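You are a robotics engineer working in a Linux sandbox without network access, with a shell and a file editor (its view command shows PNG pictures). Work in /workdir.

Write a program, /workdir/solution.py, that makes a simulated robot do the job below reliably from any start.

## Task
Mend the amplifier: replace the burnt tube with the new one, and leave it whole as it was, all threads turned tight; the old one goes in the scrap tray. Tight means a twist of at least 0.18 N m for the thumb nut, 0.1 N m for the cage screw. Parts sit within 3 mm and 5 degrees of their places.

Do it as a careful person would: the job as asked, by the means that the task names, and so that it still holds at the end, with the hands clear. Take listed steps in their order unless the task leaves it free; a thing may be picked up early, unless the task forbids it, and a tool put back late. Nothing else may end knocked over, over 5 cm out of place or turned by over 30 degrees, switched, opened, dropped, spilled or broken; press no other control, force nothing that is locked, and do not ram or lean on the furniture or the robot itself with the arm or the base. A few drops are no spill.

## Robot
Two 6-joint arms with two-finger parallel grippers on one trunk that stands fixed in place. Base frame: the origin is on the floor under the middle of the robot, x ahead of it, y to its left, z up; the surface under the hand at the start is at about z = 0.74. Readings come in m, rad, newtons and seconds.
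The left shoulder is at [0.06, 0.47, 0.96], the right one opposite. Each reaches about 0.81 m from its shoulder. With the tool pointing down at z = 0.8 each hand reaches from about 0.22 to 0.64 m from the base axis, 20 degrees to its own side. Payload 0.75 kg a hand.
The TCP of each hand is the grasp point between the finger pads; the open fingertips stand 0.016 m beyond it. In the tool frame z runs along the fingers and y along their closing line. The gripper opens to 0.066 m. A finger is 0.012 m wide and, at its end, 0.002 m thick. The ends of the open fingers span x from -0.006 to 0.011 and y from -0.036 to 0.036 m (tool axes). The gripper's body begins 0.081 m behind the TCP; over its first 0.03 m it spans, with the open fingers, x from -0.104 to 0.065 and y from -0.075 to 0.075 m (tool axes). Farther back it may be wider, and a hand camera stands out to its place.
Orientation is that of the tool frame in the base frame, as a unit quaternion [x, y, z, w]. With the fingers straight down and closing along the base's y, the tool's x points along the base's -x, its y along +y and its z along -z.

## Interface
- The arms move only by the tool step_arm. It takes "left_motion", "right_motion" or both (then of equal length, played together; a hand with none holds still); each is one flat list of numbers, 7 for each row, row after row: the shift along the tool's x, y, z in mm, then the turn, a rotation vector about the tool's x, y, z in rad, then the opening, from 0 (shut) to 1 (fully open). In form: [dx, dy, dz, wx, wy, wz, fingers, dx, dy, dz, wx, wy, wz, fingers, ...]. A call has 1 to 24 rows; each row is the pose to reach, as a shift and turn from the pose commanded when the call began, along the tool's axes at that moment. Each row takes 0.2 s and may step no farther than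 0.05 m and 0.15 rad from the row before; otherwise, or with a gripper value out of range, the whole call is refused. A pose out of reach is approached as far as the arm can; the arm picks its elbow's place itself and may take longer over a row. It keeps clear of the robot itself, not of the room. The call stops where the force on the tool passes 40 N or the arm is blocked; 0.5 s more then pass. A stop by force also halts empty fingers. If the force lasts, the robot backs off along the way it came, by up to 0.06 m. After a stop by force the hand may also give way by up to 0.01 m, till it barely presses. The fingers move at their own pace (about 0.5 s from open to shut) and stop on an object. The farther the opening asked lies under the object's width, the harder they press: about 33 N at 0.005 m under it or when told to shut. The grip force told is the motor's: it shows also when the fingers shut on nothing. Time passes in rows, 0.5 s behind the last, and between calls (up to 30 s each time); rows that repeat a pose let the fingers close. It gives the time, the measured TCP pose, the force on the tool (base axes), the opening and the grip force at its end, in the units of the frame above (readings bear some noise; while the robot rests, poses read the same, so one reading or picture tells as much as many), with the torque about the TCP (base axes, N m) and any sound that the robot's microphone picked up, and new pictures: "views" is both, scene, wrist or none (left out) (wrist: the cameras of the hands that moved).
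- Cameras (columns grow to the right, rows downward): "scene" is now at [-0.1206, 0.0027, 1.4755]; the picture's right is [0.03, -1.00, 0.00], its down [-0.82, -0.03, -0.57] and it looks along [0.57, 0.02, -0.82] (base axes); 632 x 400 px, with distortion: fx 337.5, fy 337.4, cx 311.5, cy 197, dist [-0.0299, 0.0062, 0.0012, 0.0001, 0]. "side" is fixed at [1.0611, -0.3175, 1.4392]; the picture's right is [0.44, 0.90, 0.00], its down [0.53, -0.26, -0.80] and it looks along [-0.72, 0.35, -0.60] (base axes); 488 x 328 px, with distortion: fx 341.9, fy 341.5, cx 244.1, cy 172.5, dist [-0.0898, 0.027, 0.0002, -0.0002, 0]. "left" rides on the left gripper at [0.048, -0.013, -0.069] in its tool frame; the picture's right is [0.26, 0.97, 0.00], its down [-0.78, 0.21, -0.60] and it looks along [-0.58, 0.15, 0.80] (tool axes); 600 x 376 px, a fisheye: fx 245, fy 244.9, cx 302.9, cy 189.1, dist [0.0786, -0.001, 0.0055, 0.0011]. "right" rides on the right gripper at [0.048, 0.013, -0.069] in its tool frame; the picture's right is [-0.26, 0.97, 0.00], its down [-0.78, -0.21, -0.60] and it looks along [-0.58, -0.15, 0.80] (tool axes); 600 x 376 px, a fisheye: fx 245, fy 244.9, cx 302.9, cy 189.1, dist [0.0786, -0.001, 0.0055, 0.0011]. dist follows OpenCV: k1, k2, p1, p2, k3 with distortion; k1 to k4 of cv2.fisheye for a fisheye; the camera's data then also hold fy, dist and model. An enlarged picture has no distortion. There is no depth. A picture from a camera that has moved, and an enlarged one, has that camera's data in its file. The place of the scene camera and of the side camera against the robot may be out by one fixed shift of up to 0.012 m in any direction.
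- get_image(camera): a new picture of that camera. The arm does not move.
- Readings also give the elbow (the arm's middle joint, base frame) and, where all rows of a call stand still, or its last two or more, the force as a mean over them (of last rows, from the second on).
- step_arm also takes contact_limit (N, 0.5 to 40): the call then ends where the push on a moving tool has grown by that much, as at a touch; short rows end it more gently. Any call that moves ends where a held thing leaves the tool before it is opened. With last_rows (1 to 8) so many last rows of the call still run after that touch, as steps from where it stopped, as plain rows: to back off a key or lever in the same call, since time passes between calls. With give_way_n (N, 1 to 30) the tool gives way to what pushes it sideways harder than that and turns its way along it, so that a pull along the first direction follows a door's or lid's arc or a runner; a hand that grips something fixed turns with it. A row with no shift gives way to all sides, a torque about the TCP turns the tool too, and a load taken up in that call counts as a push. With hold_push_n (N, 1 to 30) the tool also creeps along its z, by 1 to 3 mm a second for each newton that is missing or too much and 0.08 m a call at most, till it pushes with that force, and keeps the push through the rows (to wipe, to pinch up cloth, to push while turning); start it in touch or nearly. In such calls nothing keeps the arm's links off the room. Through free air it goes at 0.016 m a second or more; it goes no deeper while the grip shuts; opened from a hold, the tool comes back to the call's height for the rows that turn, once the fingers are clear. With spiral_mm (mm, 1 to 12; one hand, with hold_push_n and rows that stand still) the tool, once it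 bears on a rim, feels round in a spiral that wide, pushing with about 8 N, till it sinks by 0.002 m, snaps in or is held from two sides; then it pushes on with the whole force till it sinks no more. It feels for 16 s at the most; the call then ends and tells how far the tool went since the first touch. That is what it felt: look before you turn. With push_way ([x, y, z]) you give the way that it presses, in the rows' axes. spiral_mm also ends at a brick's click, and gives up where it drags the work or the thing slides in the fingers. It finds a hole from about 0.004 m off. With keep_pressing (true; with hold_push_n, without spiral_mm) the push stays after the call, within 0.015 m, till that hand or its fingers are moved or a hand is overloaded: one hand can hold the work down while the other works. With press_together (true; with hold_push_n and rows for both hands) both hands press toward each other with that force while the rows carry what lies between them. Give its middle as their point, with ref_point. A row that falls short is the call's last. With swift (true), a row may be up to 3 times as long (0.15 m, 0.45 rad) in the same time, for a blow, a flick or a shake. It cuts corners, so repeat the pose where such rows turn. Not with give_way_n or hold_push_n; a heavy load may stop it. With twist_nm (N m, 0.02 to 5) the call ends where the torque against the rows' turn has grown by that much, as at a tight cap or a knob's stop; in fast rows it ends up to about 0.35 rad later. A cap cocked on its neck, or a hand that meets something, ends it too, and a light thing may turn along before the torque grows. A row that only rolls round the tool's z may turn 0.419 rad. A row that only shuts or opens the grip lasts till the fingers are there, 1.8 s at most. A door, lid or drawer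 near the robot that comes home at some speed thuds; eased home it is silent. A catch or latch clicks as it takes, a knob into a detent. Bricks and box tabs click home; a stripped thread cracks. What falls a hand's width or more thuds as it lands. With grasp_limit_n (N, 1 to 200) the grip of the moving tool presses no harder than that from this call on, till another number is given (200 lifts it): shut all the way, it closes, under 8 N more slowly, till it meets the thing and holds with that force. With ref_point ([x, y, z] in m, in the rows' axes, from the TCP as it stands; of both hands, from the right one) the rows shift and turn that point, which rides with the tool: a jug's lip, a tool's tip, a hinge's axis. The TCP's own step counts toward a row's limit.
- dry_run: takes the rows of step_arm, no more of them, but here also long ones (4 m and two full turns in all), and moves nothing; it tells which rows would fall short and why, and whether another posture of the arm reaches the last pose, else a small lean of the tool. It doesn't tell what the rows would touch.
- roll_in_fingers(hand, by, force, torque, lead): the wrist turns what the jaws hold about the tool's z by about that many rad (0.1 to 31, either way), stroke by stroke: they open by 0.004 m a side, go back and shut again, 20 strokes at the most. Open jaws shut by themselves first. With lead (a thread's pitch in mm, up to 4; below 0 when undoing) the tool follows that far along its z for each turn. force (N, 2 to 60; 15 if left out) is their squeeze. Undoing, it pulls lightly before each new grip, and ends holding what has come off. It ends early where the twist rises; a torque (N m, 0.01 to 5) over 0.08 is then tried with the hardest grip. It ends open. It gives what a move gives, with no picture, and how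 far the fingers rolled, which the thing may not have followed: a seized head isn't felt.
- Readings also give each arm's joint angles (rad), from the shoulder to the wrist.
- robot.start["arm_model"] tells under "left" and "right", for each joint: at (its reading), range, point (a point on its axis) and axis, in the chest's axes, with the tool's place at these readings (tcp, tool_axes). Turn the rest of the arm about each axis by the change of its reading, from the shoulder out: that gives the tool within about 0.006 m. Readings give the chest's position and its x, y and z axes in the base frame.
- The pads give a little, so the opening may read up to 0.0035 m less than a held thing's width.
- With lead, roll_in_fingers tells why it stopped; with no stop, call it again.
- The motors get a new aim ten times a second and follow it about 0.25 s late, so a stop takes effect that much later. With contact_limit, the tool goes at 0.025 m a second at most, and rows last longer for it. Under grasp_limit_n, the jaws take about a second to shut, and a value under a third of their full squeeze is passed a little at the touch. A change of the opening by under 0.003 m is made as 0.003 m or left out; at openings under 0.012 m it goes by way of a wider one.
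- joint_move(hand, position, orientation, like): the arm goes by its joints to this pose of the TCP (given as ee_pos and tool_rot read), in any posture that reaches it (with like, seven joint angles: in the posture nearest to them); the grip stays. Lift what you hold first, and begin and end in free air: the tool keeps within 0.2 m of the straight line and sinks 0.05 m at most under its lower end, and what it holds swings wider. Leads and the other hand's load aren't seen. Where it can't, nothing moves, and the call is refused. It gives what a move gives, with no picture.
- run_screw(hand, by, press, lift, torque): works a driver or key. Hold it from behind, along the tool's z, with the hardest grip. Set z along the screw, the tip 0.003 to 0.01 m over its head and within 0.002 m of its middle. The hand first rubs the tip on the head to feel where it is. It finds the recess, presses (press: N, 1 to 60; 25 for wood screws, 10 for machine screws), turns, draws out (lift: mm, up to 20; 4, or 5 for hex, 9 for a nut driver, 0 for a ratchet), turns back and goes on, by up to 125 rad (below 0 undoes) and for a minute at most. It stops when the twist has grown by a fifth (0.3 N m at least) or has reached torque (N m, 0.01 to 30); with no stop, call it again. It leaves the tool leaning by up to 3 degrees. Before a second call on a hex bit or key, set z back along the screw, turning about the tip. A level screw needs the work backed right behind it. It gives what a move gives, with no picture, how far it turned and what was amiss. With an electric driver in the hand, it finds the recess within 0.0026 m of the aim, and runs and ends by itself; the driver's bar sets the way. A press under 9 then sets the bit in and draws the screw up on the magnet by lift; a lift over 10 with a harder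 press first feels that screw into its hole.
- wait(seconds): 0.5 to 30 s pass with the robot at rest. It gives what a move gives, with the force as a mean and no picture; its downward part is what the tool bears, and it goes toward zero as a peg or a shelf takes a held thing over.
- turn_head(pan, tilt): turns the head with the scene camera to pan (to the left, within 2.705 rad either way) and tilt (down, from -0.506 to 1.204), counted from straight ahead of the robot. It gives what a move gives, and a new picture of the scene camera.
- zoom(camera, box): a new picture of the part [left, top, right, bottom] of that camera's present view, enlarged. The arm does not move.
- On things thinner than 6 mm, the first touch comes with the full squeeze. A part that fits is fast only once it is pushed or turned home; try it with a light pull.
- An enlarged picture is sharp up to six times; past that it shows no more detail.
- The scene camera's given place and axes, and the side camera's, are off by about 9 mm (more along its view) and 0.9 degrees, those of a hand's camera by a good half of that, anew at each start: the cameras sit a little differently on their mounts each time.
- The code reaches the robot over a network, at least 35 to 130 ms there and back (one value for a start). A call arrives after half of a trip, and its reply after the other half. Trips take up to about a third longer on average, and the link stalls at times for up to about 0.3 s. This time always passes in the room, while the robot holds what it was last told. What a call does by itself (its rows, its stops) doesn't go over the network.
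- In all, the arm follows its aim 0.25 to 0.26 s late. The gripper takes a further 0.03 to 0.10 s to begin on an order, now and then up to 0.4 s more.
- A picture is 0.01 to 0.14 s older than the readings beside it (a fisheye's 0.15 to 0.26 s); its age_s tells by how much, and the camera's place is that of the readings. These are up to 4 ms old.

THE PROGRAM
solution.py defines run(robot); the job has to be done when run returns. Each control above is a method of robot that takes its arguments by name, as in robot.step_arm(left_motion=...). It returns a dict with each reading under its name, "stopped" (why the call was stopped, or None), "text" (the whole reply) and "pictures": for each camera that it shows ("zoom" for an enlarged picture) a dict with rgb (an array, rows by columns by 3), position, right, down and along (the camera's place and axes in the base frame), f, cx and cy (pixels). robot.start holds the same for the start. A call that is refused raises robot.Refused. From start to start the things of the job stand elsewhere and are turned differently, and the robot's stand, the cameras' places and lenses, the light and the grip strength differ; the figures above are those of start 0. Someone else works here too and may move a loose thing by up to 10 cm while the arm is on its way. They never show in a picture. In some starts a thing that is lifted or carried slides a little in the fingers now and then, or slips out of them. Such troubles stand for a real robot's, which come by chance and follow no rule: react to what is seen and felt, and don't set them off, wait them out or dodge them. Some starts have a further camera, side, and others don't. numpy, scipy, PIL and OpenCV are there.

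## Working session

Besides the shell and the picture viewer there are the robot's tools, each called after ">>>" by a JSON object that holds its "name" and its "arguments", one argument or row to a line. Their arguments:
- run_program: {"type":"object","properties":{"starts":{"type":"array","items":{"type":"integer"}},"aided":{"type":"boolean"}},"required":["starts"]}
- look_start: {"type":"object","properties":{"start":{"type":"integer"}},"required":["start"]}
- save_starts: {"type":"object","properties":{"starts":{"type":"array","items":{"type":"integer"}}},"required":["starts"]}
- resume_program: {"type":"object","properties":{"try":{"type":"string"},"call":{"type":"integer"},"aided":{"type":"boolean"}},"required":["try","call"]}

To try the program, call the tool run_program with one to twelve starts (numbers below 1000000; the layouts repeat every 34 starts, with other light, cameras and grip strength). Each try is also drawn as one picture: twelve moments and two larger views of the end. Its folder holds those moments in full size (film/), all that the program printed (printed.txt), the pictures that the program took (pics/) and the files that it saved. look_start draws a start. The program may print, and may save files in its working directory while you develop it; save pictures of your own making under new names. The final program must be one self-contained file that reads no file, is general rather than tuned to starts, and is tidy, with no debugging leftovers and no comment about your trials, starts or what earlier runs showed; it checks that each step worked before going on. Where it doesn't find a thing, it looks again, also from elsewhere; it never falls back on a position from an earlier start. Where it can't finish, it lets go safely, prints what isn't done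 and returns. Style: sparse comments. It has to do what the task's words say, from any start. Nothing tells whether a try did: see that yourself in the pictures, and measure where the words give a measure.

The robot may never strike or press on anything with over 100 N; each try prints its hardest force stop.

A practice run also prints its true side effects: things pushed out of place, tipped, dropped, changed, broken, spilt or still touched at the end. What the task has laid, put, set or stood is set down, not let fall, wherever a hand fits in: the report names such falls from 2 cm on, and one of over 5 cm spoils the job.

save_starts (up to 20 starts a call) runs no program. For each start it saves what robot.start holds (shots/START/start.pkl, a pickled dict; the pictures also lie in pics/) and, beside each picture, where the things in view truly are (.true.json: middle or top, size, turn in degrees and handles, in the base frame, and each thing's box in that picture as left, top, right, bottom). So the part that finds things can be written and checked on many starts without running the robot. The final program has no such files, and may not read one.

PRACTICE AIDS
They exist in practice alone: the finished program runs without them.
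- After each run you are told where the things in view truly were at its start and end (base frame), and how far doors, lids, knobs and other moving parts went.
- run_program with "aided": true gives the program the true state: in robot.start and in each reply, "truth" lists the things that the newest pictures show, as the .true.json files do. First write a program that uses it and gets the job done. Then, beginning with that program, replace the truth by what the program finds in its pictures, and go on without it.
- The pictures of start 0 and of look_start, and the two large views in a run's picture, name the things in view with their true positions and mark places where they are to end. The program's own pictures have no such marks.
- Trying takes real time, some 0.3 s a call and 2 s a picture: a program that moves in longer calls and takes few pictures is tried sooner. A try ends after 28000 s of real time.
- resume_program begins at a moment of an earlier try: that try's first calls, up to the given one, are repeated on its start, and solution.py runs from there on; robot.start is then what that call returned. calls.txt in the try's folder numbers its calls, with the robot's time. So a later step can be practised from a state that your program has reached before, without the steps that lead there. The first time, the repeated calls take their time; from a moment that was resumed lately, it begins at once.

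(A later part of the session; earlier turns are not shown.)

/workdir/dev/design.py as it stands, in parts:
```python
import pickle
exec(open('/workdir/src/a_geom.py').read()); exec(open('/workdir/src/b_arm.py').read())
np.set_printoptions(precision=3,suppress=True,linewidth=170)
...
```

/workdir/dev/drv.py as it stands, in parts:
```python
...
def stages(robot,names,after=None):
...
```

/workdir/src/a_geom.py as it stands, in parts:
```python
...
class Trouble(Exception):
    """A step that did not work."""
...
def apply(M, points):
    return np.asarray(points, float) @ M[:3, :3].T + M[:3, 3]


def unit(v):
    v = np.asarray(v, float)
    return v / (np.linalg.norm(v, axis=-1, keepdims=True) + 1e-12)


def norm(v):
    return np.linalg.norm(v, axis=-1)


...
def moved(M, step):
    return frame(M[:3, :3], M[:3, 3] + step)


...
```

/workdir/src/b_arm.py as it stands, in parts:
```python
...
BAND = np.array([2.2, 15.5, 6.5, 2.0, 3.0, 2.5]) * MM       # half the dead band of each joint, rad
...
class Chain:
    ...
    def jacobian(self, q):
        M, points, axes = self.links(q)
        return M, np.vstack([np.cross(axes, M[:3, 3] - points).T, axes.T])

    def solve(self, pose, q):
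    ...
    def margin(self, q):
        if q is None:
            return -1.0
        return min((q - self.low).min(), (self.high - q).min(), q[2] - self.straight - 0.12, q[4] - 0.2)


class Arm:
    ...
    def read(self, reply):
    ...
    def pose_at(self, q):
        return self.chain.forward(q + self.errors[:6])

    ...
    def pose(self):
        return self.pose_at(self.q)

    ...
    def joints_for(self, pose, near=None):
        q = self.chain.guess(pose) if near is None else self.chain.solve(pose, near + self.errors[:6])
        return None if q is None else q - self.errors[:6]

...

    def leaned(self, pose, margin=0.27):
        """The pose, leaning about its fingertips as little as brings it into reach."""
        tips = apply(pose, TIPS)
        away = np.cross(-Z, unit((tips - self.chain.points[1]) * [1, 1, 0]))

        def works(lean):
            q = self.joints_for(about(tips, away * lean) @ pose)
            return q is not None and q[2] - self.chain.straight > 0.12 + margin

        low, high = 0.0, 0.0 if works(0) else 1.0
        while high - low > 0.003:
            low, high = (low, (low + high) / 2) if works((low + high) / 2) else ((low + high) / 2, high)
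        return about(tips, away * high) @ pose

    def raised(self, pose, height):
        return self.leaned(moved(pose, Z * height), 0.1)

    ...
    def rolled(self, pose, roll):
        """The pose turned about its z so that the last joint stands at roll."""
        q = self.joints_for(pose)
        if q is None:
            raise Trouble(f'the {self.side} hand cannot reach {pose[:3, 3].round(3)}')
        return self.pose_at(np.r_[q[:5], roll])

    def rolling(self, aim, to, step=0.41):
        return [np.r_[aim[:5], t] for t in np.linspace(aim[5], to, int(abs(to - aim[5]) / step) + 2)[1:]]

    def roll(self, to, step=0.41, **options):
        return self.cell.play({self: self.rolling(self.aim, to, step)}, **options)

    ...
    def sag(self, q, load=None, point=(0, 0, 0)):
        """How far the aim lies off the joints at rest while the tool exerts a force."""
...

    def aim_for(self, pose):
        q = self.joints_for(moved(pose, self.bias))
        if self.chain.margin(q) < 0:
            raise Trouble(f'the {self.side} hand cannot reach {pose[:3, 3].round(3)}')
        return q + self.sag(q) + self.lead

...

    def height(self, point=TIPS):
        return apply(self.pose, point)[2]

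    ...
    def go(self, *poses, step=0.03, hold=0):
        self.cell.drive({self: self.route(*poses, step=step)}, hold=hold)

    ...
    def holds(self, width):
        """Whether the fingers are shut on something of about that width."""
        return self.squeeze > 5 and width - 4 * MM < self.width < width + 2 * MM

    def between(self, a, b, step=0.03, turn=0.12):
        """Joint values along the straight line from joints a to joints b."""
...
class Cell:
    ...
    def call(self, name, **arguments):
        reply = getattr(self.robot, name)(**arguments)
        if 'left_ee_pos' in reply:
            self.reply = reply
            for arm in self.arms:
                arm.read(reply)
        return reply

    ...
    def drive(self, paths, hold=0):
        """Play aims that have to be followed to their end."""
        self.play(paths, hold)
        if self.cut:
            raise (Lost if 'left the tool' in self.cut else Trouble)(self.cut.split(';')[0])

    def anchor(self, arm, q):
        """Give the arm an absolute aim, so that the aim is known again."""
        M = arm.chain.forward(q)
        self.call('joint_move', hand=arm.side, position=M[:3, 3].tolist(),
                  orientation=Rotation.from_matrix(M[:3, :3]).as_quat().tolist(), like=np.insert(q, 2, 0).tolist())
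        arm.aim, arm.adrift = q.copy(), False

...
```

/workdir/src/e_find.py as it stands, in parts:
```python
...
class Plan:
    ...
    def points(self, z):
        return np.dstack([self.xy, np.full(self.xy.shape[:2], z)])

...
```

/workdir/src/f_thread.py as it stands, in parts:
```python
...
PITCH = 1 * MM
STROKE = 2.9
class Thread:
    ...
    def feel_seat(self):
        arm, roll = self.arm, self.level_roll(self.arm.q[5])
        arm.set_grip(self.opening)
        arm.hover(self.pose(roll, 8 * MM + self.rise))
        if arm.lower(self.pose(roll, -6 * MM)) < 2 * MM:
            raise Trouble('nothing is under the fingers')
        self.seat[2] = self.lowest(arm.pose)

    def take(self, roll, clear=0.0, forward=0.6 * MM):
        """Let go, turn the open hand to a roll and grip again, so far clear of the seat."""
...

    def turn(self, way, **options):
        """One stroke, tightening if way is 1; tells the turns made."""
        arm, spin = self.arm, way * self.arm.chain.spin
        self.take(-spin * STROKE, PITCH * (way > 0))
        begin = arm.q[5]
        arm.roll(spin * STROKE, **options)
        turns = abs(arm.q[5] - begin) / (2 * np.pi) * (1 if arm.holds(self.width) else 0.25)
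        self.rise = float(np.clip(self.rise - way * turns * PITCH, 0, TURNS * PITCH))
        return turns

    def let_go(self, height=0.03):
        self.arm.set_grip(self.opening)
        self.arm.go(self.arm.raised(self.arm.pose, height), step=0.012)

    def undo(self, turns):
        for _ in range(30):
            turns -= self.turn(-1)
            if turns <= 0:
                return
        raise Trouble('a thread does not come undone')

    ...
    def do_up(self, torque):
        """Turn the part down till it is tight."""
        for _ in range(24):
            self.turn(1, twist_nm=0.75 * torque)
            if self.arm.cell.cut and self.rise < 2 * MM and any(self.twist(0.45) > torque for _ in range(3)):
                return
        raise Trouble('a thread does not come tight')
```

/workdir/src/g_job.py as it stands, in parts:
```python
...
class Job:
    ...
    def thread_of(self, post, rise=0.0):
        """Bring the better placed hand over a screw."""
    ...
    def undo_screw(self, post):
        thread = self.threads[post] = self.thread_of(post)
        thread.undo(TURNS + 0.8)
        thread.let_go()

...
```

```bash
cd /workdir; cat > dev/lg.sh <<'E'
#!/bin/bash
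# lg.sh run from to : compact log
awk -v a=$2 -v b=$3 '/^[0-9]/{n=$1} n>=a && n<=b' runs/$1/log.txt | sed -E 's/ sq=[0-9]+//; s/ +/ /g; s/\[ /[/g; s/ \]/]/g; s/<[a-z_]+<[a-z_]+ / /; s/ bend=[0-9.]+//; s/tip=//; s/tilt=//; s/^([0-9]+) [0-9.]+ /\1 /' | awk '/^# miss/{printf " %s", substr($0,3); next}{printf "\n%s", substr($0,1,170)}'; echo
E
chmod +x dev/lg.sh; dev/lg.sh 028_start68 56 76; dev/lg.sh 028_start68 125 143;  dev/lg.sh 028_start83 56 125 | sed -E 's/ F=\[[^]]*\]//'
```

```text
56 zoom zoom 
# fit2 screw_shape v=1 at [407.8 1.1 920.5] moved [-0.1 -1.6 0.] [0. 0. 0.] merit 0.56
# fit3 screw_shape v=1 at [409.2 1.9 920.5] moved [1.3 -0.8 0.] [0. 0. 0.] merit 0.56
# fit4 screw_shape v=1 at [407. 2.2 920.5] moved [-0.9 -0.5 0.] [0. 0. 0.] merit 0.77
# fit5 screw_shape v=1 at [408.2 1.4 921.9] moved [0.3 -0.5 0.] [0. 0. 0.] merit 0.56
# fit6 screw_shape v=1 at [408.7 2.3 921.9] moved [0.8 0.4 0.] [0. 0. 0.] merit 0.58
# fit7 screw_shape v=1 at [406.8 1.7 921.9] moved [-1.1 -0.2 0.] [0. 0. 0.] merit 0.76
57 l set_grip n=1 [407.5 3.6 954.4] [4.2 -5.3] q6=2.094 w=19.0 F=[-10.2 15. -7.3] 
58 l place n=6 [406.9 2.4 924.5] [2.4 -3.1] q6=2.894 w=19.0 F=[19.5 -29.8 3.4]  miss [0.4 0.3 5.3] bias [0.2 0.1 4.8]
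59 l place n=6 [407. 3. 929.7] [2.5 -3.1] q6=2.899 w=19.0 F=[20.1 -28.1 3.6]  miss [0.3 -0.2 0.2] bias [0.3 0. 4.9]
60 l lower n=6 [408.2 2. 920.4] [2.6 -3.4] q6=2.899 w=19.0 F=[18.8 -26.1 4.5] 
61 l place n=19 [407.7 2.5 920.3] [2.4 -3.] q6=-2.896 w=19.0 F=[19.5 -29.2 4.2]  miss [-0.2 -0.5 -0.1] bias [0.2 -0.1 4.8]
62 l set_grip n=1 [407.6 2.5 920.2] [2.5 -3.2] q6=-2.897 w=9.5 F=[20.6 -29. 3.5] 
63 l roll n=15 [408.1 2.7 922.3] [2.5 -3.5] q6=2.890 w=9.1 F=[8.2 -9.7 0.5] 
64 l set_grip n=1 [408.2 2.8 922.6] [2.6 -3.5] q6=2.902 w=19.4 F=[8.2 -10.5 -0.7] 
65 l place n=19 [407.5 1.6 920.4] [2.5 -3.1] q6=-2.899 w=19.4 F=[19.9 -29.4 3.7]  miss [-0. 0.4 0.2] bias [0.2 0. 4.9]
66 l set_grip n=1 [408.1 2.3 920.3] [2.5 -3.3] q6=-2.899 w=9.9 F=[20. -27.9 4.2] 
67 l roll n=15 [408.3 2.2 922.6] [2.6 -3.6] q6=2.890 w=9.1 F=[15.2 -21.1 0.6] 
68 l set_grip n=1 [408.2 2.8 922.4] [2.6 -3.5] q6=2.902 w=19.4 F=[19.4 -26. 3.7] 
69 l place n=19 [406.3 2.5 920.5] [2.4 -2.9] q6=-2.896 w=19.4 F=[19.4 -28.2 3.5]  miss [1.2 -0.5 0.3] bias [1. -0.2 5.]
70 l place n=5 [408.5 2. 923.] [2.6 -3.2] q6=-2.901 w=19.4 F=[16.6 -24.8 3.4]  miss [-1. -0. -2.2] bias [0.4 -0.2 3.1]
71 l place n=5 [407.1 2.1 920.4] [2.3 -3.4] q6=-2.902 w=19.4 F=[20.3 -27.4 4.9]  miss [0.4 -0.1 0.4] bias [0.6 -0.3 3.2]
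72 l set_grip n=1 [407.5 2.7 920.5] [2.4 -3.3] q6=-2.903 w=9.5 F=[13.8 -20. 0.8] 
73 l roll n=15 [408.2 2.7 922.] [2.5 -3.6] q6=2.890 w=9.5 F=[18.1 -25.1 4.4] 
74 l set_grip n=1 [408.2 2.6 922.] [2.6 -3.7] q6=2.897 w=19.4 F=[15.9 -22.8 2.7] 
75 l place n=19 [407.5 1.1 920.3] [2.6 -3.3] q6=-2.899 w=19.4 F=[19.3 -28.4 4.7]  miss [0. 0.8 0.8] bias [0.6 0.1 3.6]
76 l set_grip n=1 [408.4 2.1 920.3] [2.4 -3.4] q6=-2.902 w=9.9 F=[14.9 -21.3 3.7] 

125 l place n=19 [408.3 2.4 921.3] [2.6 -3.1] q6=2.895 w=19.4 F=[20.1 -29.4 4.2]  miss [-0.5 -0.2 0.5] bias [0.4 -0. 5.4]
126 l set_grip n=1 [408. 2.3 921.3] [2.3 -3.4] q6=2.895 w=9.9 F=[6.3 -10.2 -0.3] 
127 l roll n=15 [407.8 2.3 921.4] [2.4 -3.5] q6=-2.886 w=9.9 F=[-11.5 15.2 -11.] 
128 l set_grip n=1 [407.8 2.9 923.8] [2.4 -3.4] q6=-2.894 w=19.8 F=[-3.1 4.2 -8.2] 
129 l place n=19 [407.9 2.4 921.5] [2.3 -3.2] q6=2.893 w=19.8 F=[18.6 -28.1 3.2]  miss [-0.1 -0.1 0.] bias [0.4 -0.1 5.4]
130 l set_grip n=1 [408.3 2.7 921.8] [2.5 -3.3] q6=2.895 w=9.5 F=[19. -28.5 2.8] 
131 l roll n=15 [407.8 2.4 921.9] [2.3 -3.5] q6=-2.888 w=9.1 F=[-4.8 6.2 -6.] 
132 l set_grip n=1 [407.5 2.9 922.6] [2.3 -3.4] q6=-2.894 w=19.0 F=[-1.5 2.4 -7.] 
133 l place n=19 [407.3 2.3 922.] [2.5 -3.3] q6=2.896 w=19.0 F=[7.5 -11.7 -2.4]  miss [0.5 0. -0.7] bias [0.5 -0. 5.1]
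134 l set_grip n=1 [407.9 3. 921.8] [2.5 -3.2] q6=2.899 w=9.1 F=[-0.4 1.3 -4.6] 
135 l roll n=15 [407.9 2.7 926.] [2.4 -3.6] q6=-0.674 w=0.0 F=[-7.4 9.7 -3.9] stopped in row 10 (left hand): the held thing left the tool; the commanded pose is now the m
136 l set_grip n=1 [408.2 2.9 926.] [2.5 -3.6] q6=-0.663 w=19.0 F=[1.3 -1.5 0.6] 
137 l place n=7 [410.8 -1.8 936.5] [3.5 -4.5] q6=0.007 w=19.0 F=[20.8 -29.5 5.]  miss [-1.5 1.9 -16.] bias [-0.5 1.6 -9.3]
138 l place n=5 [410. -0.5 920.9] [3.5 -4.5] q6=0.009 w=19.0 F=[20.2 -28.6 3.9]  miss [-0.7 0.6 -0.4] bias [-0.9 1.8 -9.5]
139 l set_grip n=1 [410. -0.4 921.] [3.5 -4.6] q6=0.009 w=9.1 F=[19.7 -28.3 3.1] 
140 l roll<twist<<genexpr> n=5 [409. -0.7 921.2] [3.3 -4.8] q6=-0.434 w=9.1 F=[12.3 -19.4 -0.2] 
141 l set_grip n=1 [409. -0.2 924.] [3.3 -4.8] q6=-0.436 w=19.0 F=[-1.5 2.7 -5.7] 
142 l go n=3 [410.8 -1.5 971.5] [4.5 -6.3] q6=-0.433 w=19.0 F=[-15.4 21.1 -6.7] 
143 wait 

56 zoom zoom 
# fit2 screw_shape v=1 at [454.9 2.7 920.5] moved [-0.5 -0.4 0.] [0. 0. 0.] merit 0.60
# fit3 screw_shape v=1 at [456.8 3.1 920.5] moved [1.4 -0. 0.] [0. 0. 0.] merit 0.67
# fit4 screw_shape v=1 at [455.3 4.8 920.5] moved [-0.1 1.6 0.] [0. 0. 0.] merit 0.77
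# fit5 screw_shape v=1 at [455.6 3.4 922.7] moved [0.2 -0.5 0.] [0. 0. 0.] merit 0.62
# fit6 screw_shape v=1 at [455.5 4.2 922.7] moved [0.2 0.2 0.] [0. 0. 0.] merit 0.68
# fit7 screw_shape v=1 at [454.9 4.2 922.7] moved [-0.5 0.2 0.] [0. 0. 0.] merit 0.79
57 l set_grip n=1 [454.7 3.7 949.5] [9. -10.4] q6=2.097 w=18.9 
58 l place n=10 [454.6 4.7 924.8] [7.1 -8.6] q6=0.002 w=18.9  miss [0.2 -0.3 5.9] bias [0.1 -0.1 5.4]
59 l place n=6 [454.6 6.1 930.] [7.1 -8.4] q6=-0.001 w=18.9  miss [0.3 -1.7 0.7] bias [0.2 -1.5 5.7]
60 l place n=7 [454.9 2.9 930.2] [7.3 -8.5] q6=-0.002 w=18.9  miss [-0.1 1.4 0.5] bias [0.2 -0.5 5.9]
61 l place n=5 [455.1 4.8 930.7] [7.2 -8.4] q6=-0.003 w=18.9  miss [-0.3 -0.4 0.] bias [0.1 -0.7 5.9]
62 l lower n=6 [456.6 3. 923.] [7.6 -9.] q6=0.003 w=19.2 
63 l place n=12 [454.5 2.9 922.3] [7.2 -8.6] q6=-2.893 w=18.9  miss [0.3 1.3 -0.6] bias [0.2 0.2 5.6]
64 l place n=5 [454.5 5.2 922.3] [7.3 -8.5] q6=-2.901 w=18.9  miss [0.4 -1.1 -0.6] bias [0.3 -0.5 5.4]
65 l set_grip n=1 [454. 4.6 922.4] [7. -8.9] q6=-2.902 w=9.1 
66 l roll n=15 [454. 5.4 925.7] [7.3 -9.] q6=-1.199 w=0.0 stopped in row 6 (left hand): the held thing left the tool; the commanded pose is now the meas
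67 l set_grip n=1 [453.8 6. 927.1] [7.2 -8.9] q6=-1.203 w=18.9 
68 l place n=10 [455.9 2.1 937.4] [8.4 -9.7] q6=-2.903 w=18.9  miss [-1. 2. -15.6] bias [-0.2 1.3 -8.7]
69 l place n=5 [456. 3.7 923.6] [8.3 -9.7] q6=-2.904 w=18.9  miss [-1.1 0.5 -1.9] bias [-0.9 1.5 -10.3]
70 l place n=5 [454.5 4.9 923.4] [8.3 -9.9] q6=-2.904 w=18.9  miss [0.4 -0.7 -1.7] bias [-0.8 1.2 -11.7]
71 l place n=5 [455.2 4.4 922.5] [8.4 -9.9] q6=-2.904 w=18.9  miss [-0.4 -0.2 -0.8] bias [-0.9 1.1 -12.1]
72 l set_grip n=1 [454.9 4.3 922.5] [8.3 -9.9] q6=-2.904 w=9.5 
73 l roll n=15 [457.3 5.6 929.8] [8.8 -10.4] q6=-1.053 w=0.0 stopped in row 6 (left hand): the held thing left the tool; the commanded pose is now the m
74 l set_grip n=1 [457.3 5.7 928.6] [8.7 -10.4] q6=-1.052 w=18.9 
75 l place n=9 [453.7 2.9 922.3] [8.4 -10.1] q6=-2.898 w=18.9  miss [1.1 1.2 -0.6] bias [-0.2 1.9 -12.4]
76 l place n=5 [454.9 4.8 922.5] [8.4 -10.] q6=-2.899 w=18.9  miss [-0. -0.7 -0.7] bias [-0.2 1.6 -12.7]
77 l set_grip n=1 [454.3 4.3 922.4] [8.4 -10.2] q6=-2.899 w=9.1 
78 l roll n=15 [455.3 3.7 928.5] [8.6 -10.7] q6=-0.871 w=0.0 stopped in row 6 (left hand): the held thing left the tool; the commanded pose is now the me
79 l set_grip n=1 [455.3 3.7 928.5] [8.6 -10.7] q6=-0.871 w=18.9 
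80 l place n=9 [455.7 4.2 922.5] [8.6 -9.8] q6=-2.889 w=18.9  miss [-0.8 -0. -0.7] bias [-0.6 1.6 -13.1]
81 l set_grip n=1 [455.2 3.7 922.6] [8.5 -9.9] q6=-2.898 w=9.5 
82 l roll n=15 [455.4 4.1 930.3] [8.7 -10.3] q6=-1.323 w=0.0 stopped in row 6 (left hand): the held thing left the tool; the commanded pose is now the m
83 l set_grip n=1 [455.5 4.3 930.1] [8.7 -10.3] q6=-1.334 w=18.9 
84 l place n=8 [455.4 5. 922.3] [8.3 -9.9] q6=-2.910 w=18.9  miss [-0.5 -0.9 -0.5] bias [-0.8 1.1 -13.3]
85 l set_grip n=1 [454.8 4.3 922.4] [8.3 -10.3] q6=-2.913 w=9.5 
86 l roll n=15 [454. 4.8 928.] [8.5 -10.4] q6=-0.926 w=0.0 stopped in row 6 (left hand): the held thing left the tool; the commanded pose is now the meas
87 l set_grip n=1 [454. 5.1 926.6] [8.5 -10.4] q6=-0.929 w=18.9 
88 l place n=9 [454.7 3.2 924.] [8.4 -10.] q6=-2.899 w=18.9  miss [0.2 0.9 -2.2] bias [-0.7 1.6 -15.]
89 l place n=5 [455.3 3.7 922.3] [8.3 -10.1] q6=-2.906 w=18.9  miss [-0.4 0.4 -0.6] bias [-0.9 1.7 -15.]
90 l set_grip n=1 [455.3 3.4 922.5] [8.3 -10.3] q6=-2.908 w=9.5 
91 l roll n=15 [457.7 5.2 928.7] [9. -10.7] q6=1.956 w=0.0 stopped in row 13 (left hand): the held thing left the tool; the commanded pose is now the m
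92 l set_grip n=1 [457.3 5. 928.4] [8.9 -10.8] q6=1.948 w=18.9 
93 l place n=16 [454.9 3.7 922.3] [8.5 -10.1] q6=-2.906 w=18.9  miss [0. 0.3 -0.6] bias [-0.9 1.9 -15.]
94 l set_grip n=1 [455.1 3.9 922.3] [8.4 -10.3] q6=-2.909 w=9.5 
95 l roll n=15 [456.7 5.8 929.] [8.8 -10.7] q6=1.713 w=0.0 stopped in row 13 (left hand): the held thing left the tool; the commanded pose is now the me
96 l set_grip n=1 [456.7 5.9 928.2] [8.8 -10.6] q6=1.712 w=18.9 
97 l place n=16 [454.7 4.1 922.3] [8.4 -10.1] q6=-2.901 w=18.9  miss [0.2 -0.1 -0.5] bias [-0.8 1.8 -15.]
98 l set_grip n=1 [454.4 4.1 922.3] [8.6 -10.4] q6=-2.902 w=9.5 
99 l roll n=15 [457.5 4.7 928.7] [9. -10.8] q6=0.908 w=0.0 stopped in row 12 (left hand): the held thing left the tool; the commanded pose is now the m
100 l set_grip n=1 [458.2 5.1 933.6] [9.3 -10.8] q6=0.904 w=18.9 
101 l place n=14 [455. 4.2 922.4] [8.8 -10.] q6=-2.902 w=18.9  miss [-0. -0.2 -0.6] bias [-0.8 1.8 -15.]
102 l set_grip n=1 [454.8 4. 922.6] [8.7 -10.3] q6=-2.906 w=9.5 
103 l roll n=15 [455.7 4.2 927.8] [8.9 -10.5] q6=2.875 w=8.8 
104 l set_grip n=1 [455.5 5. 924.7] [8.8 -10.4] q6=2.890 w=18.9 
105 l place n=19 [454.8 3.7 922.2] [8.5 -10.2] q6=-2.908 w=18.9  miss [0.3 0.2 -0.3] bias [-0.7 1.8 -15.]
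106 l set_grip n=1 [454.7 3.8 922.4] [8.4 -10.2] q6=-2.909 w=9.5 
107 l roll n=15 [455.8 3.5 925.] [8.8 -10.4] q6=2.878 w=9.5 
108 l set_grip n=1 [456.3 4.7 924.] [8.7 -10.2] q6=2.889 w=19.6 
109 l place n=19 [455.4 4.4 922.3] [8.5 -9.6] q6=-2.898 w=19.6  miss [-0.3 -0.6 0.] bias [-0.8 1.6 -15.]
110 l set_grip n=1 [454.9 3.4 922.4] [8.5 -9.8] q6=-2.899 w=9.5 
111 l roll n=15 [455.5 4. 925.1] [8.7 -10.3] q6=2.879 w=9.5 
112 l set_grip n=1 [455.6 4.2 925.1] [8.7 -10.3] q6=2.894 w=19.6 
113 l place n=19 [455.7 4.2 922.5] [8.5 -10.] q6=-2.904 w=19.6  miss [-0.5 -0.5 0.1] bias [-1. 1.4 -15.]
114 l set_grip n=1 [454.9 3.3 922.2] [8.3 -10.2] q6=-2.905 w=9.8 
115 l roll n=15 [457.5 4.5 927.7] [8.9 -10.2] q6=2.883 w=9.8 
116 l set_grip n=1 [457.5 4.4 927.7] [8.9 -10.3] q6=2.892 w=19.6 
117 l place n=19 [456.3 4.5 922.3] [8.3 -9.7] q6=-2.908 w=19.6  miss [-1. -0.9 0.6] bias [-1.5 0.9 -14.7]
118 l place n=5 [455.5 3.4 922.3] [8.6 -10.1] q6=-2.908 w=19.6  miss [-0.1 0.2 0.5] bias [-1.6 1. -14.5]
119 l set_grip n=1 [455. 3.4 922.7] [8.5 -10.1] q6=-2.908 w=9.5 
120 l roll n=15 [454.9 4. 927.2] [8.6 -10.1] q6=2.882 w=9.5 
121 l set_grip n=1 [455.4 3.9 928.4] [8.8 -10.2] q6=2.896 w=19.2 
122 l place n=19 [456.2 2.3 929.5] [8.7 -10.] q6=-2.902 w=19.2  miss [-0.8 1.2 -6.4] bias [-2. 1.7 -15.]
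123 l place n=5 [454.1 3.2 922.4] [8.6 -10.1] q6=-2.905 w=19.2  miss [1.3 0.3 0.8] bias [-1.1 1.8 -14.6]
124 l set_grip n=1 [454.1 4. 922.1] [8.5 -10.1] q6=-2.908 w=9.5 
125 l roll n=15 [456.1 4.7 928.9] [8.8 -10.3] q6=2.889 w=9.5 
```

```bash
cd /workdir; python - <<'E'
s=open('src/b_arm.py').read()
a=s.index("    def aim_for(self"); b=s.index("    def height(self")
s=s[:a]+'''    def need(self, pose):
        q = self.joints_for(pose)
        if self.chain.margin(q) < 0:
            raise Trouble(f'the {self.side} hand cannot reach {pose[:3, 3].round(3)}')
        return q

    def above(self, pose, height, point=TIPS):
        """The pose with a point of the tool raised, leaning a little so that shoulder and elbow both rise."""
        q, goal = self.need(pose), apply(pose, point) + Z * height
        tangent = unit(np.cross(Z, goal - self.chain.points[1]))
        axes = np.array([Z, np.cross(tangent, Z)])
        q[2] = max(q[2] - 1.5 * height, min(q[2], self.chain.straight + 0.2))
        for _ in range(4):
            M, J = self.chain.jacobian(q + self.errors[:6])
            J[:3] += np.cross(J[3:].T, M[:3, :3] @ point).T
            error = np.r_[goal - apply(M, point), axes @ gap(M, pose)[3:]]
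            q[[0, 1, 3, 4, 5]] += np.linalg.solve(np.vstack([J[:3], axes @ J[3:]])[:, [0, 1, 3, 4, 5]], error)
        return self.pose_at(q)

    def aim_for(self, pose):
        q = self.need(moved(pose, self.bias))
        return q + self.sag(q) + self.lead

    def place(self, pose, point=TIPS, height=0.014):
        """Come down to a pose from a little way up, each joint from a fixed side, and learn from the miss."""
        if self.adrift:
            self.go(self.above(self.pose, height, point))
            self.cell.anchor(self, self.q + self.sag(self.q))
        run = self.need(self.above(pose, height, point)) - self.need(pose)
        J = self.chain.jacobian(self.q)[1]
        run[[0, 3]] += np.where(np.abs(run[[0, 3]]) < 0.004, [0.005, -0.005 * np.sign(J[:3, 0] @ J[:3, 3])], 0)
        self.lead = np.clip(-4 * run, -BAND, BAND)
        goal = self.aim_for(pose)
        start = goal + run - 2 * self.lead
        path = self.between(self.aim, np.r_[start[:5], self.aim[5]])
        path += [path[-1]] + self.rolling(path[-1], start[5])
        self.cell.drive({self: path + self.between(start, goal, 0.011)}, hold=1)
        miss = apply(pose, point) - apply(self.pose, point)
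        self.bias = np.clip(self.bias + miss * np.interp(np.abs(miss), [0.5 * MM, 2 * MM], [0.4, 0.9]), -0.015, 0.015)
        return miss

    def hover(self, pose, height=0.0, point=TIPS, within=0.9 * MM):
        for _ in range(7):
            if norm(self.place(self.above(pose, height, point), point) * [1, 1, 0.6]) < within:
                return

    def lower(self, pose, beyond=0.0, point=TIPS, step=3 * MM):
        """Go on down from a hover, aiming beyond a pose; tells how far above the pose the hand has stayed."""
        self.cell.drive({self: self.between(self.aim, self.aim_for(self.above(pose, -beyond, point)), step)}, hold=1)
        return self.height(point) - apply(pose, point)[2]

'''+s[b:]
s=s.replace("margin=0.27)","margin=0.24)")
s=s.replace('''            q = self.joints_for(pose)
            if self.chain.margin(q) < 0:
                raise Trouble(f'the {self.side} hand cannot reach {pose[:3, 3].round(3)}')
            path +=''','''            q = self.need(pose)
            path +=''')
open('src/b_arm.py','w').write(s)
s=open('src/f_thread.py').read()
s=s.replace('''        arm.hover(self.pose(roll, 8 * MM + self.rise))
        if arm.lower(self.pose(roll, -6 * MM)) < 2 * MM:
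''','''        pose = self.pose(roll, 0)
        arm.hover(pose, 8 * MM + self.rise)
        if arm.lower(pose, 6 * MM) < -4 * MM:
''')
s=s.replace('''        begin = arm.q[5]
        arm.roll(spin * STROKE, **options)
        turns = abs(arm.q[5] - begin) / (2 * np.pi) * (1 if arm.holds(self.width) else 0.25)
''','''        begin = arm.q[5]
        # A leaning grip wobbles, and the head creeps out of the fingers the farther it is turned.
        room = self.rise - PITCH * (way > 0) + self.height - 1.2 * MM - self.slope * (self.width + MM)
        angle = np.clip(room / (0.22 * self.width * self.slope + 1e-9), 1.0, min(STROKE - spin * begin, most))
        arm.roll(begin + spin * angle, **options)
        turns = max(0, abs(arm.q[5] - begin) - (0 if arm.holds(self.width) else 0.6)) / (2 * np.pi)
''').replace("def turn(self, way, **options)","def turn(self, way, most=2 * STROKE, **options)")
s=s.replace('''        for _ in range(30):
            turns -= self.turn(-1)
            if turns <= 0:''','''        for _ in range(30):
            turns -= self.turn(-1, 2 * np.pi * turns)
            if turns < 0.05:''')
s=s.replace("self.arm.go(self.arm.raised(self.arm.pose, height), step=0.012)","self.arm.go(self.arm.above(self.arm.pose, height), step=0.012)")
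s=s.replace("for _ in range(24):","for _ in range(36):")
open('src/f_thread.py','w').write(s)
s=open('src/g_job.py').read()
s=s.replace("TURNS + 0.8","TURNS + 0.4")
open('src/g_job.py','w').write(s)
E
cat > solution.py <<'E'
exec(open('/workdir/dev/drv.py').read())
def breakaway(job):
    t=job.threads[1]; a=t.arm; t.rise=0; t.take(0,0,2*MM); out=[]
    for i in range(12):
        a.roll(a.aim[5]-a.chain.spin*0.012*(1 if i<8 else 4),hold=1); out.append((round(a.q[5],3),round((abs(a.aim[5]-a.q[5])-BAND[5])*10,3),a.moment[2]))
    print([tuple(map(float,o)) for o in out]); t.let_go()
def run(robot): stages(robot,['calibrate','find_amp','undo_right_screw','do_right_screw',breakaway])
E
```

```text
(no output)
```

>>> {"name": "run_program", "arguments": {
  "starts": [68,83]
}}

```text
start 68: the program ran to its end; ended at 339 s after 167 calls; force stops 0; side effects: none; picture: runs/029_start68/film.png
truly, at the start (base frame, m): tube retainer bar middle [0.409, 0.134, 0.879], turned -90.0 degrees; tube cage middle [0.409, 0.11, 0.873], turned -90.0 degrees; rectifier tube middle [0.409, 0.044, 0.838], turned -90.0 degrees; tube middle [0.409, 0.098, 0.842], turned -90.0 degrees; tube middle [0.317, -0.064, 0.755], turned 11.0 degrees; thumb nut middle [0.409, 0.134, 0.893], turned -90.0 degrees; cage screw middle [0.409, 0.218, 0.916], turned -90.0 degrees; cage screw middle [0.409, 0.002, 0.916], turned -90.0 degrees; burnt tube middle [0.409, 0.17, 0.842], turned -90.0 degrees; scrap top [0.47, -0.274, 0.744], turned -108.0 degrees; tube power amplifier middle [0.445, 0.11, 0.829], turned -90.0 degrees; cross screwdriver middle [0.497, -0.129, 0.755], turned -6.0 degrees; scrap tray middle [0.47, -0.274, 0.756], turned -108.0 degrees; leaflet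 middle [0.702, 0.244, 0.873], turned -76.0 degrees
truly, at the end (base frame, m): tube retainer bar middle [0.409, 0.134, 0.879], turned -90.0 degrees; tube cage middle [0.409, 0.11, 0.873], turned -90.0 degrees; rectifier tube middle [0.409, 0.044, 0.838], turned -90.0 degrees; tube middle [0.409, 0.098, 0.842], turned -90.0 degrees; tube middle [0.317, -0.064, 0.755], turned 11.0 degrees; thumb nut middle [0.409, 0.134, 0.893], turned -90.0 degrees; cage screw middle [0.409, 0.218, 0.916], turned -90.0 degrees; cage screw middle [0.409, 0.002, 0.916], turned -11.0 degrees; burnt tube middle [0.409, 0.17, 0.842], turned -90.0 degrees; scrap top [0.47, -0.274, 0.744], turned -108.0 degrees; tube power amplifier middle [0.445, 0.11, 0.829], turned -90.0 degrees; cross screwdriver middle [0.497, -0.129, 0.755], turned -6.0 degrees; scrap tray middle [0.47, -0.274, 0.756], turned -108.0 degrees; leaflet middle [0.702, 0.244, 0.873], turned -76.0 degrees; medium diffuser block middle [0.58, -0.535, 0.778], turned 95.0 degrees
calibrate ok t=76 n=47 real=84
find_amp ok t=79 n=48 real=87
undo_right_screw ok t=192 n=94 real=225
do_right_screw ok t=320 n=150 real=392
[(0.001, 0.086, -0.08), (0.016, 0.052, -0.16), (0.025, 0.085, -0.12), (0.04, 0.051, -0.15), (0.047, 0.1, -0.12), (0.07, -0.004, -0.02), (0.08, 0.008, -0.1), (0.091, 0.02, -0.09), (0.141, -0.001, -0.04), (0.184, 0.053, -0.09), (0.232, 0.052, -0.1), (0.283, 0.021, -0.07)]
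breakaway ok t=339 n=167 real=435

start 83: the program ran to its end; ended at 569 s after 294 calls; force stops 0; side effects: pa screw1 is still touched; picture: runs/029_start83/film.png
truly, at the start (base frame, m): tube retainer bar middle [0.459, 0.134, 0.879], turned -90.0 degrees; tube cage middle [0.459, 0.11, 0.873], turned -90.0 degrees; rectifier tube middle [0.459, 0.044, 0.838], turned -90.0 degrees; tube middle [0.459, 0.098, 0.842], turned -90.0 degrees; tube middle [0.34, -0.2, 0.789], turned -90.0 degrees; thumb nut middle [0.459, 0.134, 0.893], turned -90.0 degrees; cage screw middle [0.459, 0.218, 0.916], turned -90.0 degrees; burnt tube middle [0.459, 0.17, 0.842], turned -90.0 degrees; scrap top [0.525, -0.256, 0.744], turned -147.0 degrees; tube power amplifier middle [0.495, 0.11, 0.829], turned -90.0 degrees; cross screwdriver middle [0.516, -0.078, 0.755], turned -6.0 degrees
truly, at the end (base frame, m): tube retainer bar middle [0.459, 0.134, 0.879], turned -90.0 degrees; tube cage middle [0.459, 0.11, 0.873], turned -90.0 degrees; rectifier tube middle [0.459, 0.044, 0.838], turned -90.0 degrees; tube middle [0.459, 0.098, 0.842], turned -90.0 degrees; tube middle [0.34, -0.2, 0.789], turned -90.0 degrees; thumb nut middle [0.459, 0.134, 0.893], turned -90.0 degrees; cage screw middle [0.459, 0.218, 0.916], turned -90.0 degrees; cage screw middle [0.459, 0.002, 0.916], turned -14.0 degrees; burnt tube middle [0.459, 0.17, 0.842], turned -90.0 degrees; scrap top [0.525, -0.256, 0.744], turned -147.0 degrees; tube power amplifier middle [0.495, 0.11, 0.829], turned -90.0 degrees; cross screwdriver middle [0.516, -0.078, 0.755], turned -6.0 degrees; leaflet middle [0.753, 0.018, 0.873], turned -96.0 degrees; scrap tray middle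 [0.525, -0.256, 0.756], turned -147.0 degrees
calibrate ok t=80 n=47 real=87
find_amp ok t=83 n=48 real=90
undo_right_screw ok t=223 n=114 real=283
FAILED Trouble('a thread does not come tight') t=569 n=294 ['do_right_screw:113', 'do_screw:117', 'do_up:101']
```

```bash
cd /workdir; dev/lg.sh 029_start68 57 72 | sed -E 's/ w=19.[0-9]//'; dev/lg.sh 029_start68 128 153 | sed -E 's/ w=19.[0-9]//'; dev/lg.sh 029_start83 195 250 | sed -E 's/ F=\[[^]]*\]//' | grep -v "set_grip.*w=1[89]"
```

```text
57 l set_grip n=1 [408.3 2.1 955.1] [4.2 -5.6] q6=2.095 F=[9.6 -14.5 4.7] 
58 l place n=9 [408. 2.5 933.5] [3. -3.9] q6=2.899 F=[1.8 -3.1 6.]  miss [-0.2 -0.1 -2.5] bias [-0.1 -0.1 -2.3]
59 l place n=9 [406.7 3.2 922.4] [2.6 -3.4] q6=2.899 F=[7.4 -11.4 4.9]  miss [1.2 -0.9 8.6] bias [0.6 -0.5 5.5]
60 l place n=9 [408. 2.2 936.3] [2.5 -3.7] q6=2.899 F=[-7.2 8.6 0.2]  miss [-0.1 0.1 -5.3] bias [0.6 -0.4 0.7]
61 l place n=9 [407.7 2.2 931.] [2.6 -3.6] q6=2.899 F=[-14.7 19.3 -3.8]  miss [0.1 0.2 -0.] bias [0.6 -0.4 0.7]
62 l lower n=6 [408.8 2.3 920.1] [2.4 -3.6] q6=2.897 F=[13. -18.6 14.9] 
63 l place n=23 [407.8 2.7 921.1] [2.5 -3.2] q6=-2.899 F=[-2. 2.6 2.3]  miss [-0.2 -0.5 -1.] bias [0.5 -0.6 0.1]
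64 l place n=9 [407.3 1. 922.3] [2.5 -3.7] q6=-2.901 F=[1.9 -3.4 4.8]  miss [0.2 1.2 -2.2] bias [0.6 0.2 -1.9]
65 l place n=9 [407.6 1.9 920.5] [2.6 -3.4] q6=-2.901 F=[-16.6 21.2 -3.9]  miss [0. 0.4 -0.4] bias [0.6 0.3 -2.1]
66 l set_grip n=1 [408. 2.3 920.4] [2.4 -3.4] q6=-2.902 w=9.5 F=[-16.2 21.6 -0.1] 
67 l roll n=15 [408.1 2.4 922.1] [2.6 -3.8] q6=2.891 w=9.1 F=[-13.7 19.5 -0.3] 
68 l set_grip n=1 [408.3 2.3 922.2] [2.7 -3.7] q6=2.894 F=[6.1 -6.5 3.1] 
69 l place n=23 [408.6 2.2 920.6] [2.7 -3.7] q6=-2.902 F=[-14.2 17.9 -0.7]  miss [-1. -0.1 -0.2] bias [0.1 0.3 -2.1]
70 l set_grip n=1 [408. 2. 920.6] [2.4 -3.7] q6=-2.905 w=9.9 F=[-16.3 21.4 -0.2] 
71 l roll n=15 [408.4 1.8 921.] [2.6 -3.8] q6=2.890 w=9.9 F=[-14.3 17.4 -0.4] 
72 l set_grip n=1 [408.6 1.7 921.1] [2.7 -3.8] q6=2.897 F=[6.5 -7.4 4.] 

128 l place n=9 [408.3 1.9 920.4] [2.6 -3.6] q6=2.897 F=[-4.3 4.4 3.6]  miss [0.1 -0.2 1.4] bias [0.4 0.5 -2.1]
129 l place n=9 [409. 2.9 923.9] [2.7 -3.6] q6=2.896 F=[0.6 -3.2 6.]  miss [-0.7 -1.1 -2.1] bias [0.1 -0.2 -3.6]
130 l place n=9 [408.3 1.3 921.5] [2.8 -3.8] q6=2.898 F=[1.6 -4. 6.3]  miss [0.1 0.4 0.3] bias [0.1 -0. -3.4]
131 l set_grip n=1 [408.5 1.3 921.3] [2.7 -3.8] q6=2.899 w=9.5 F=[-15.8 19.5 -0.5] 
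132 l roll n=15 [408.9 1.4 920.4] [2.7 -3.8] q6=-2.890 w=9.5 F=[13.4 -18.8 14.6] 
133 l set_grip n=1 [407.5 0.1 920.6] [2.6 -3.9] q6=-2.896 F=[6.7 -7.7 3.4] 
134 l place n=23 [407.8 0.8 920.5] [2.7 -3.8] q6=2.899 F=[-6.7 7.6 2.7]  miss [0.5 1. 1.] bias [0.3 0.5 -2.9]
135 l place n=9 [408.2 1.2 922.6] [2.8 -3.8] q6=2.901 F=[0.2 -3.3 6.2]  miss [0.1 0.6 -1.1] bias [0.4 0.8 -3.5]
136 l set_grip n=1 [408.5 1.5 921.9] [2.6 -3.8] q6=2.899 w=9.9 F=[-16.2 21.8 0.5] 
137 l roll n=15 [408.4 1.5 920.5] [2.5 -3.7] q6=-2.889 w=9.9 F=[7.6 -9.8 10.8] 
138 l set_grip n=1 [407.6 0.4 920.8] [2.5 -3.9] q6=-2.898 F=[6.4 -9. 4.4] 
139 l place n=23 [408.5 2.4 921.2] [2.7 -3.7] q6=2.896 F=[2.1 -3.9 5.6]  miss [-0.2 -0.6 0.] bias [0.3 0.5 -3.5]
140 l set_grip n=1 [408.3 2.2 920.7] [2.4 -3.7] q6=2.898 w=9.5 F=[-17. 23.1 -0.7] 
141 l roll n=15 [405.9 -0.7 921.4] [2.5 -4.2] q6=-1.410 w=9.1 F=[-17.9 25. -10.8] stopped in row 12 (left hand): the torque grew by the amount asked; the commanded pose i
142 l set_grip n=1 [406.4 -0.7 921.4] [2.6 -4.3] q6=-1.396 F=[6.2 -7.1 3.1] 
143 l go n=2 [406.7 -1.6 945.3] [3.8 -6.] q6=-1.393 F=[1. -2.4 -6.2] 
144 joint_move anchor 
145 l place n=11 [410.4 0.4 920.8] [2.9 -3.6] q6=-0.002 F=[2.8 -3.3 6.5]  miss [-0.6 -0.8 -0.5] bias [0.1 0.1 -3.7]
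146 l set_grip n=1 [409.9 -0.1 920.8] [2.8 -3.7] q6=-0.002 w=9.5 F=[-10.2 13.6 0.1] 
147 l roll<twist<<genexpr> n=5 [409.1 -1.5 921.3] [2.6 -4.1] q6=-0.435 w=9.1 F=[0.2 -1.4 7.5] 
148 l set_grip n=1 [409.5 -1.6 921.7] [2.8 -4.2] q6=-0.436 F=[5.8 -6.9 2.6] 
149 l go n=4 [409.9 -0.3 947.] [3.8 -5.1] q6=-0.439 F=[0.9 -0.9 -6.6] 
150 wait 
# ===== breakaway
151 l place<take n=9 [409.2 -0.6 920.6] [2.9 -3.9] q6=0.001 F=[4.2 -6.3 10.]  miss [0.6 0.2 -0.3] bias [0.4 0.2 -3.8]
152 l set_grip<take n=1 [409.8 -0.1 921.] [2.8 -4.] q6=-0.001 w=9.5 F=[-7.3 8.8 4.2] 
153 l roll n=2 [409.8 -0.2 921.1] [2.7 -4.] q6=0.001 w=9.9 F=[-17.1 22.1 0.] 

195 l place n=11 [455.1 5.1 921.9] [7.4 -8.9] q6=2.896 w=19.2  miss [-0.2 -0.3 0.1] bias [0.4 -1. -2.5]
196 l set_grip n=1 [455.3 5. 922.] [7.4 -8.9] q6=2.896 w=9.5 
197 l roll n=3 [456.4 4.7 922.5] [7.5 -9.1] q6=1.901 w=9.5 
199 l place n=11 [455.1 4.3 923.1] [7.5 -8.8] q6=2.898 w=19.2  miss [-0.1 0.5 -1.1] bias [0.3 -0.7 -3.2]
200 l place n=9 [456.1 4.4 922.] [7.7 -9.] q6=2.897 w=19.2  miss [-1.1 0.4 0.] bias [-0.3 -0.6 -3.2]
201 l set_grip n=1 [455.7 4.2 922.1] [7.6 -9.2] q6=2.897 w=9.5 
202 l roll n=3 [455.6 3.2 922.7] [7.3 -9.1] q6=1.906 w=9.1 
204 l place n=11 [452.7 4.9 921.5] [7.1 -8.9] q6=2.897 w=19.2  miss [2.2 -0. 0.5] bias [1.7 -0.6 -3.]
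205 l place n=9 [455.7 5. 922.2] [7.3 -8.9] q6=2.895 w=18.9  miss [-0.8 -0.2 -0.1] bias [1.3 -0.7 -2.6]
206 l set_grip n=1 [455.5 4.8 922.2] [7.4 -8.9] q6=2.896 w=9.5 
207 l roll n=3 [454.9 2.4 922.9] [7.2 -9.2] q6=1.902 w=9.1 
209 l place n=11 [454.7 4.1 921.8] [7.4 -8.9] q6=2.894 w=19.2  miss [0.3 0.7 0.3] bias [1.4 -0.3 -2.5]
210 l set_grip n=1 [455.4 4.4 922.1] [7.1 -9.] q6=2.893 w=9.1 
211 l roll n=3 [455.3 2.7 922.8] [7.3 -9.2] q6=1.892 w=9.1 
213 l place n=11 [456.9 4.6 922.6] [7.4 -8.9] q6=2.896 w=18.9  miss [-1.9 0.2 -0.5] bias [-0.2 -0.3 -2.7]
214 l place n=9 [454.1 4.1 922.1] [7.3 -8.7] q6=2.899 w=19.2  miss [0.9 0.7 -0.1] bias [0.2 0.1 -2.8]
215 l set_grip n=1 [455.3 4.8 922.] [7.4 -8.7] q6=2.898 w=9.1 
216 l roll n=3 [455.8 3. 922.9] [7.5 -9.3] q6=1.901 w=9.1 
218 l place n=11 [455.7 6.4 921.8] [7.2 -8.7] q6=2.889 w=19.2  miss [-0.7 -1.6 0.3] bias [-0.1 -1.1 -2.7]
219 l place n=9 [455.4 2.8 921.9] [7.4 -8.9] q6=2.901 w=19.2  miss [-0.5 2.1 0.1] bias [-0.3 0.8 -2.6]
220 l place n=9 [453.9 4.6 921.9] [7.2 -9.2] q6=2.899 w=19.2  miss [1. 0.2 0.2] bias [0.3 0.9 -2.5]
221 l set_grip n=1 [455.1 5.5 922.1] [7.4 -9.1] q6=2.898 w=9.1 
222 l roll n=3 [456. 3.7 923.1] [7.7 -9.4] q6=1.904 w=9.1 
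224 l place n=11 [456.2 6.5 922.] [7.5 -8.7] q6=2.894 w=19.2  miss [-1.2 -1.7 0.1] bias [-0.5 -0.5 -2.5]
225 l place n=9 [454.3 4.1 921.9] [7.3 -8.7] q6=2.899 w=19.2  miss [0.7 0.7 0.1] bias [-0.2 -0.1 -2.5]
226 l set_grip n=1 [455.3 4.7 922.] [7.4 -8.7] q6=2.899 w=9.1 
227 l roll n=3 [455.3 2.9 922.9] [7.5 -9.2] q6=1.900 w=9.1 
229 l place n=11 [455. 5.2 922.] [7.4 -8.7] q6=2.896 w=18.9  miss [-0.1 -0.3 0.1] bias [-0.2 -0.3 -2.4]
230 l set_grip n=1 [455.1 5.1 921.8] [7.4 -8.7] q6=2.899 w=9.1 
231 l roll n=3 [455.9 3.4 922.6] [7.7 -9.4] q6=1.906 w=9.1 
233 l place n=11 [455. 5.1 922.1] [7.5 -8.8] q6=2.894 w=19.2  miss [-0.1 -0.3 -0.1] bias [-0.2 -0.4 -2.5]
234 l set_grip n=1 [455.1 5.2 922.] [7.2 -8.8] q6=2.896 w=9.1 
235 l roll n=3 [455.7 3.3 922.9] [7.4 -9.2] q6=1.905 w=9.1 
237 l place n=11 [454.5 5.5 922.1] [7.5 -8.8] q6=2.894 w=19.2  miss [0.5 -0.7 -0.1] bias [-0. -0.7 -2.5]
238 l set_grip n=1 [454.9 5.9 922.2] [7.4 -8.8] q6=2.896 w=9.1 
239 l roll n=3 [455.8 3.8 923.] [7.7 -9.3] q6=1.905 w=9.1 
241 l place n=11 [455.7 4.4 922.1] [7.3 -8.7] q6=2.894 w=19.2  miss [-0.8 0.4 -0.] bias [-0.4 -0.5 -2.5]
242 l set_grip n=1 [455.6 4.3 922.] [7.3 -8.8] q6=2.895 w=9.5 
243 l roll n=3 [455.5 2.8 922.7] [7.5 -9.2] q6=1.902 w=9.1 
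245 l place n=11 [454. 5.4 921.8] [7.4 -8.7] q6=2.895 w=19.2  miss [1. -0.6 0.3] bias [0.2 -0.8 -2.4]
246 l set_grip n=1 [454.7 6. 921.9] [7.3 -8.7] q6=2.896 w=9.1 
247 l roll n=3 [456.4 4.2 923.] [7.6 -9.2] q6=1.904 w=9.1 
249 l place n=11 [454.5 4.2 923.3] [7.6 -8.8] q6=2.899 w=19.2  miss [0.4 0.6 -1.2] bias [0.3 -0.5 -3.2]
250 l place n=9 [455.2 5.1 922.1] [7.3 -8.6] q6=2.899 w=19.2  miss [-0.2 -0.3 -0.] bias [0.2 -0.7 -3.2]
```

```bash
cd /workdir; cat > solution.py <<'E'
exec(open('/workdir/dev/drv.py').read())
def yaw(job,t):
    r=job.cell.call('get_image',camera=t.arm.side); s=[x for x in r['truth'] if x['name']=='cage screw' and norm(np.array(x['centre'])[:2]-t.seat[:2])<0.02]
    return s[0]['yaw'] if s else None
def ramp(job,t,way,n,step=0.06):
    a=t.arm; t.rise=0; t.take(0,0,2*MM); out=[f'{yaw(job,t)} z={a.height()*1000:.1f}']; q0=a.q[5]
    for i in range(n):
        a.roll(a.aim[5]+way*a.chain.spin*step,hold=1); m=a.moment@a.pose[:3,2]; job.cell.call('wait',seconds=1)
        out.append(f'{np.degrees(abs(a.q[5]-q0)):.0f}:{yaw(job,t)} {abs(a.aim[5]-a.q[5])*10:.2f} {m:.2f} {a.moment@a.pose[:3,2]:.2f}')
    print(way,' | '.join(out))
def test(job):
    t=job.threads[0]=job.thread_of(0); ramp(job,t,-1,9); ramp(job,t,1,14); ramp(job,t,1,5); ramp(job,t,-1,12); t.let_go()
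def test2(job):
    t=job.threads[1]=job.thread_of(1); ramp(job,t,-1,9); ramp(job,t,1,14); ramp(job,t,1,5); ramp(job,t,-1,12); t.let_go()
def run(robot): stages(robot,[test,test2])
E
```

```text
(no output)
```

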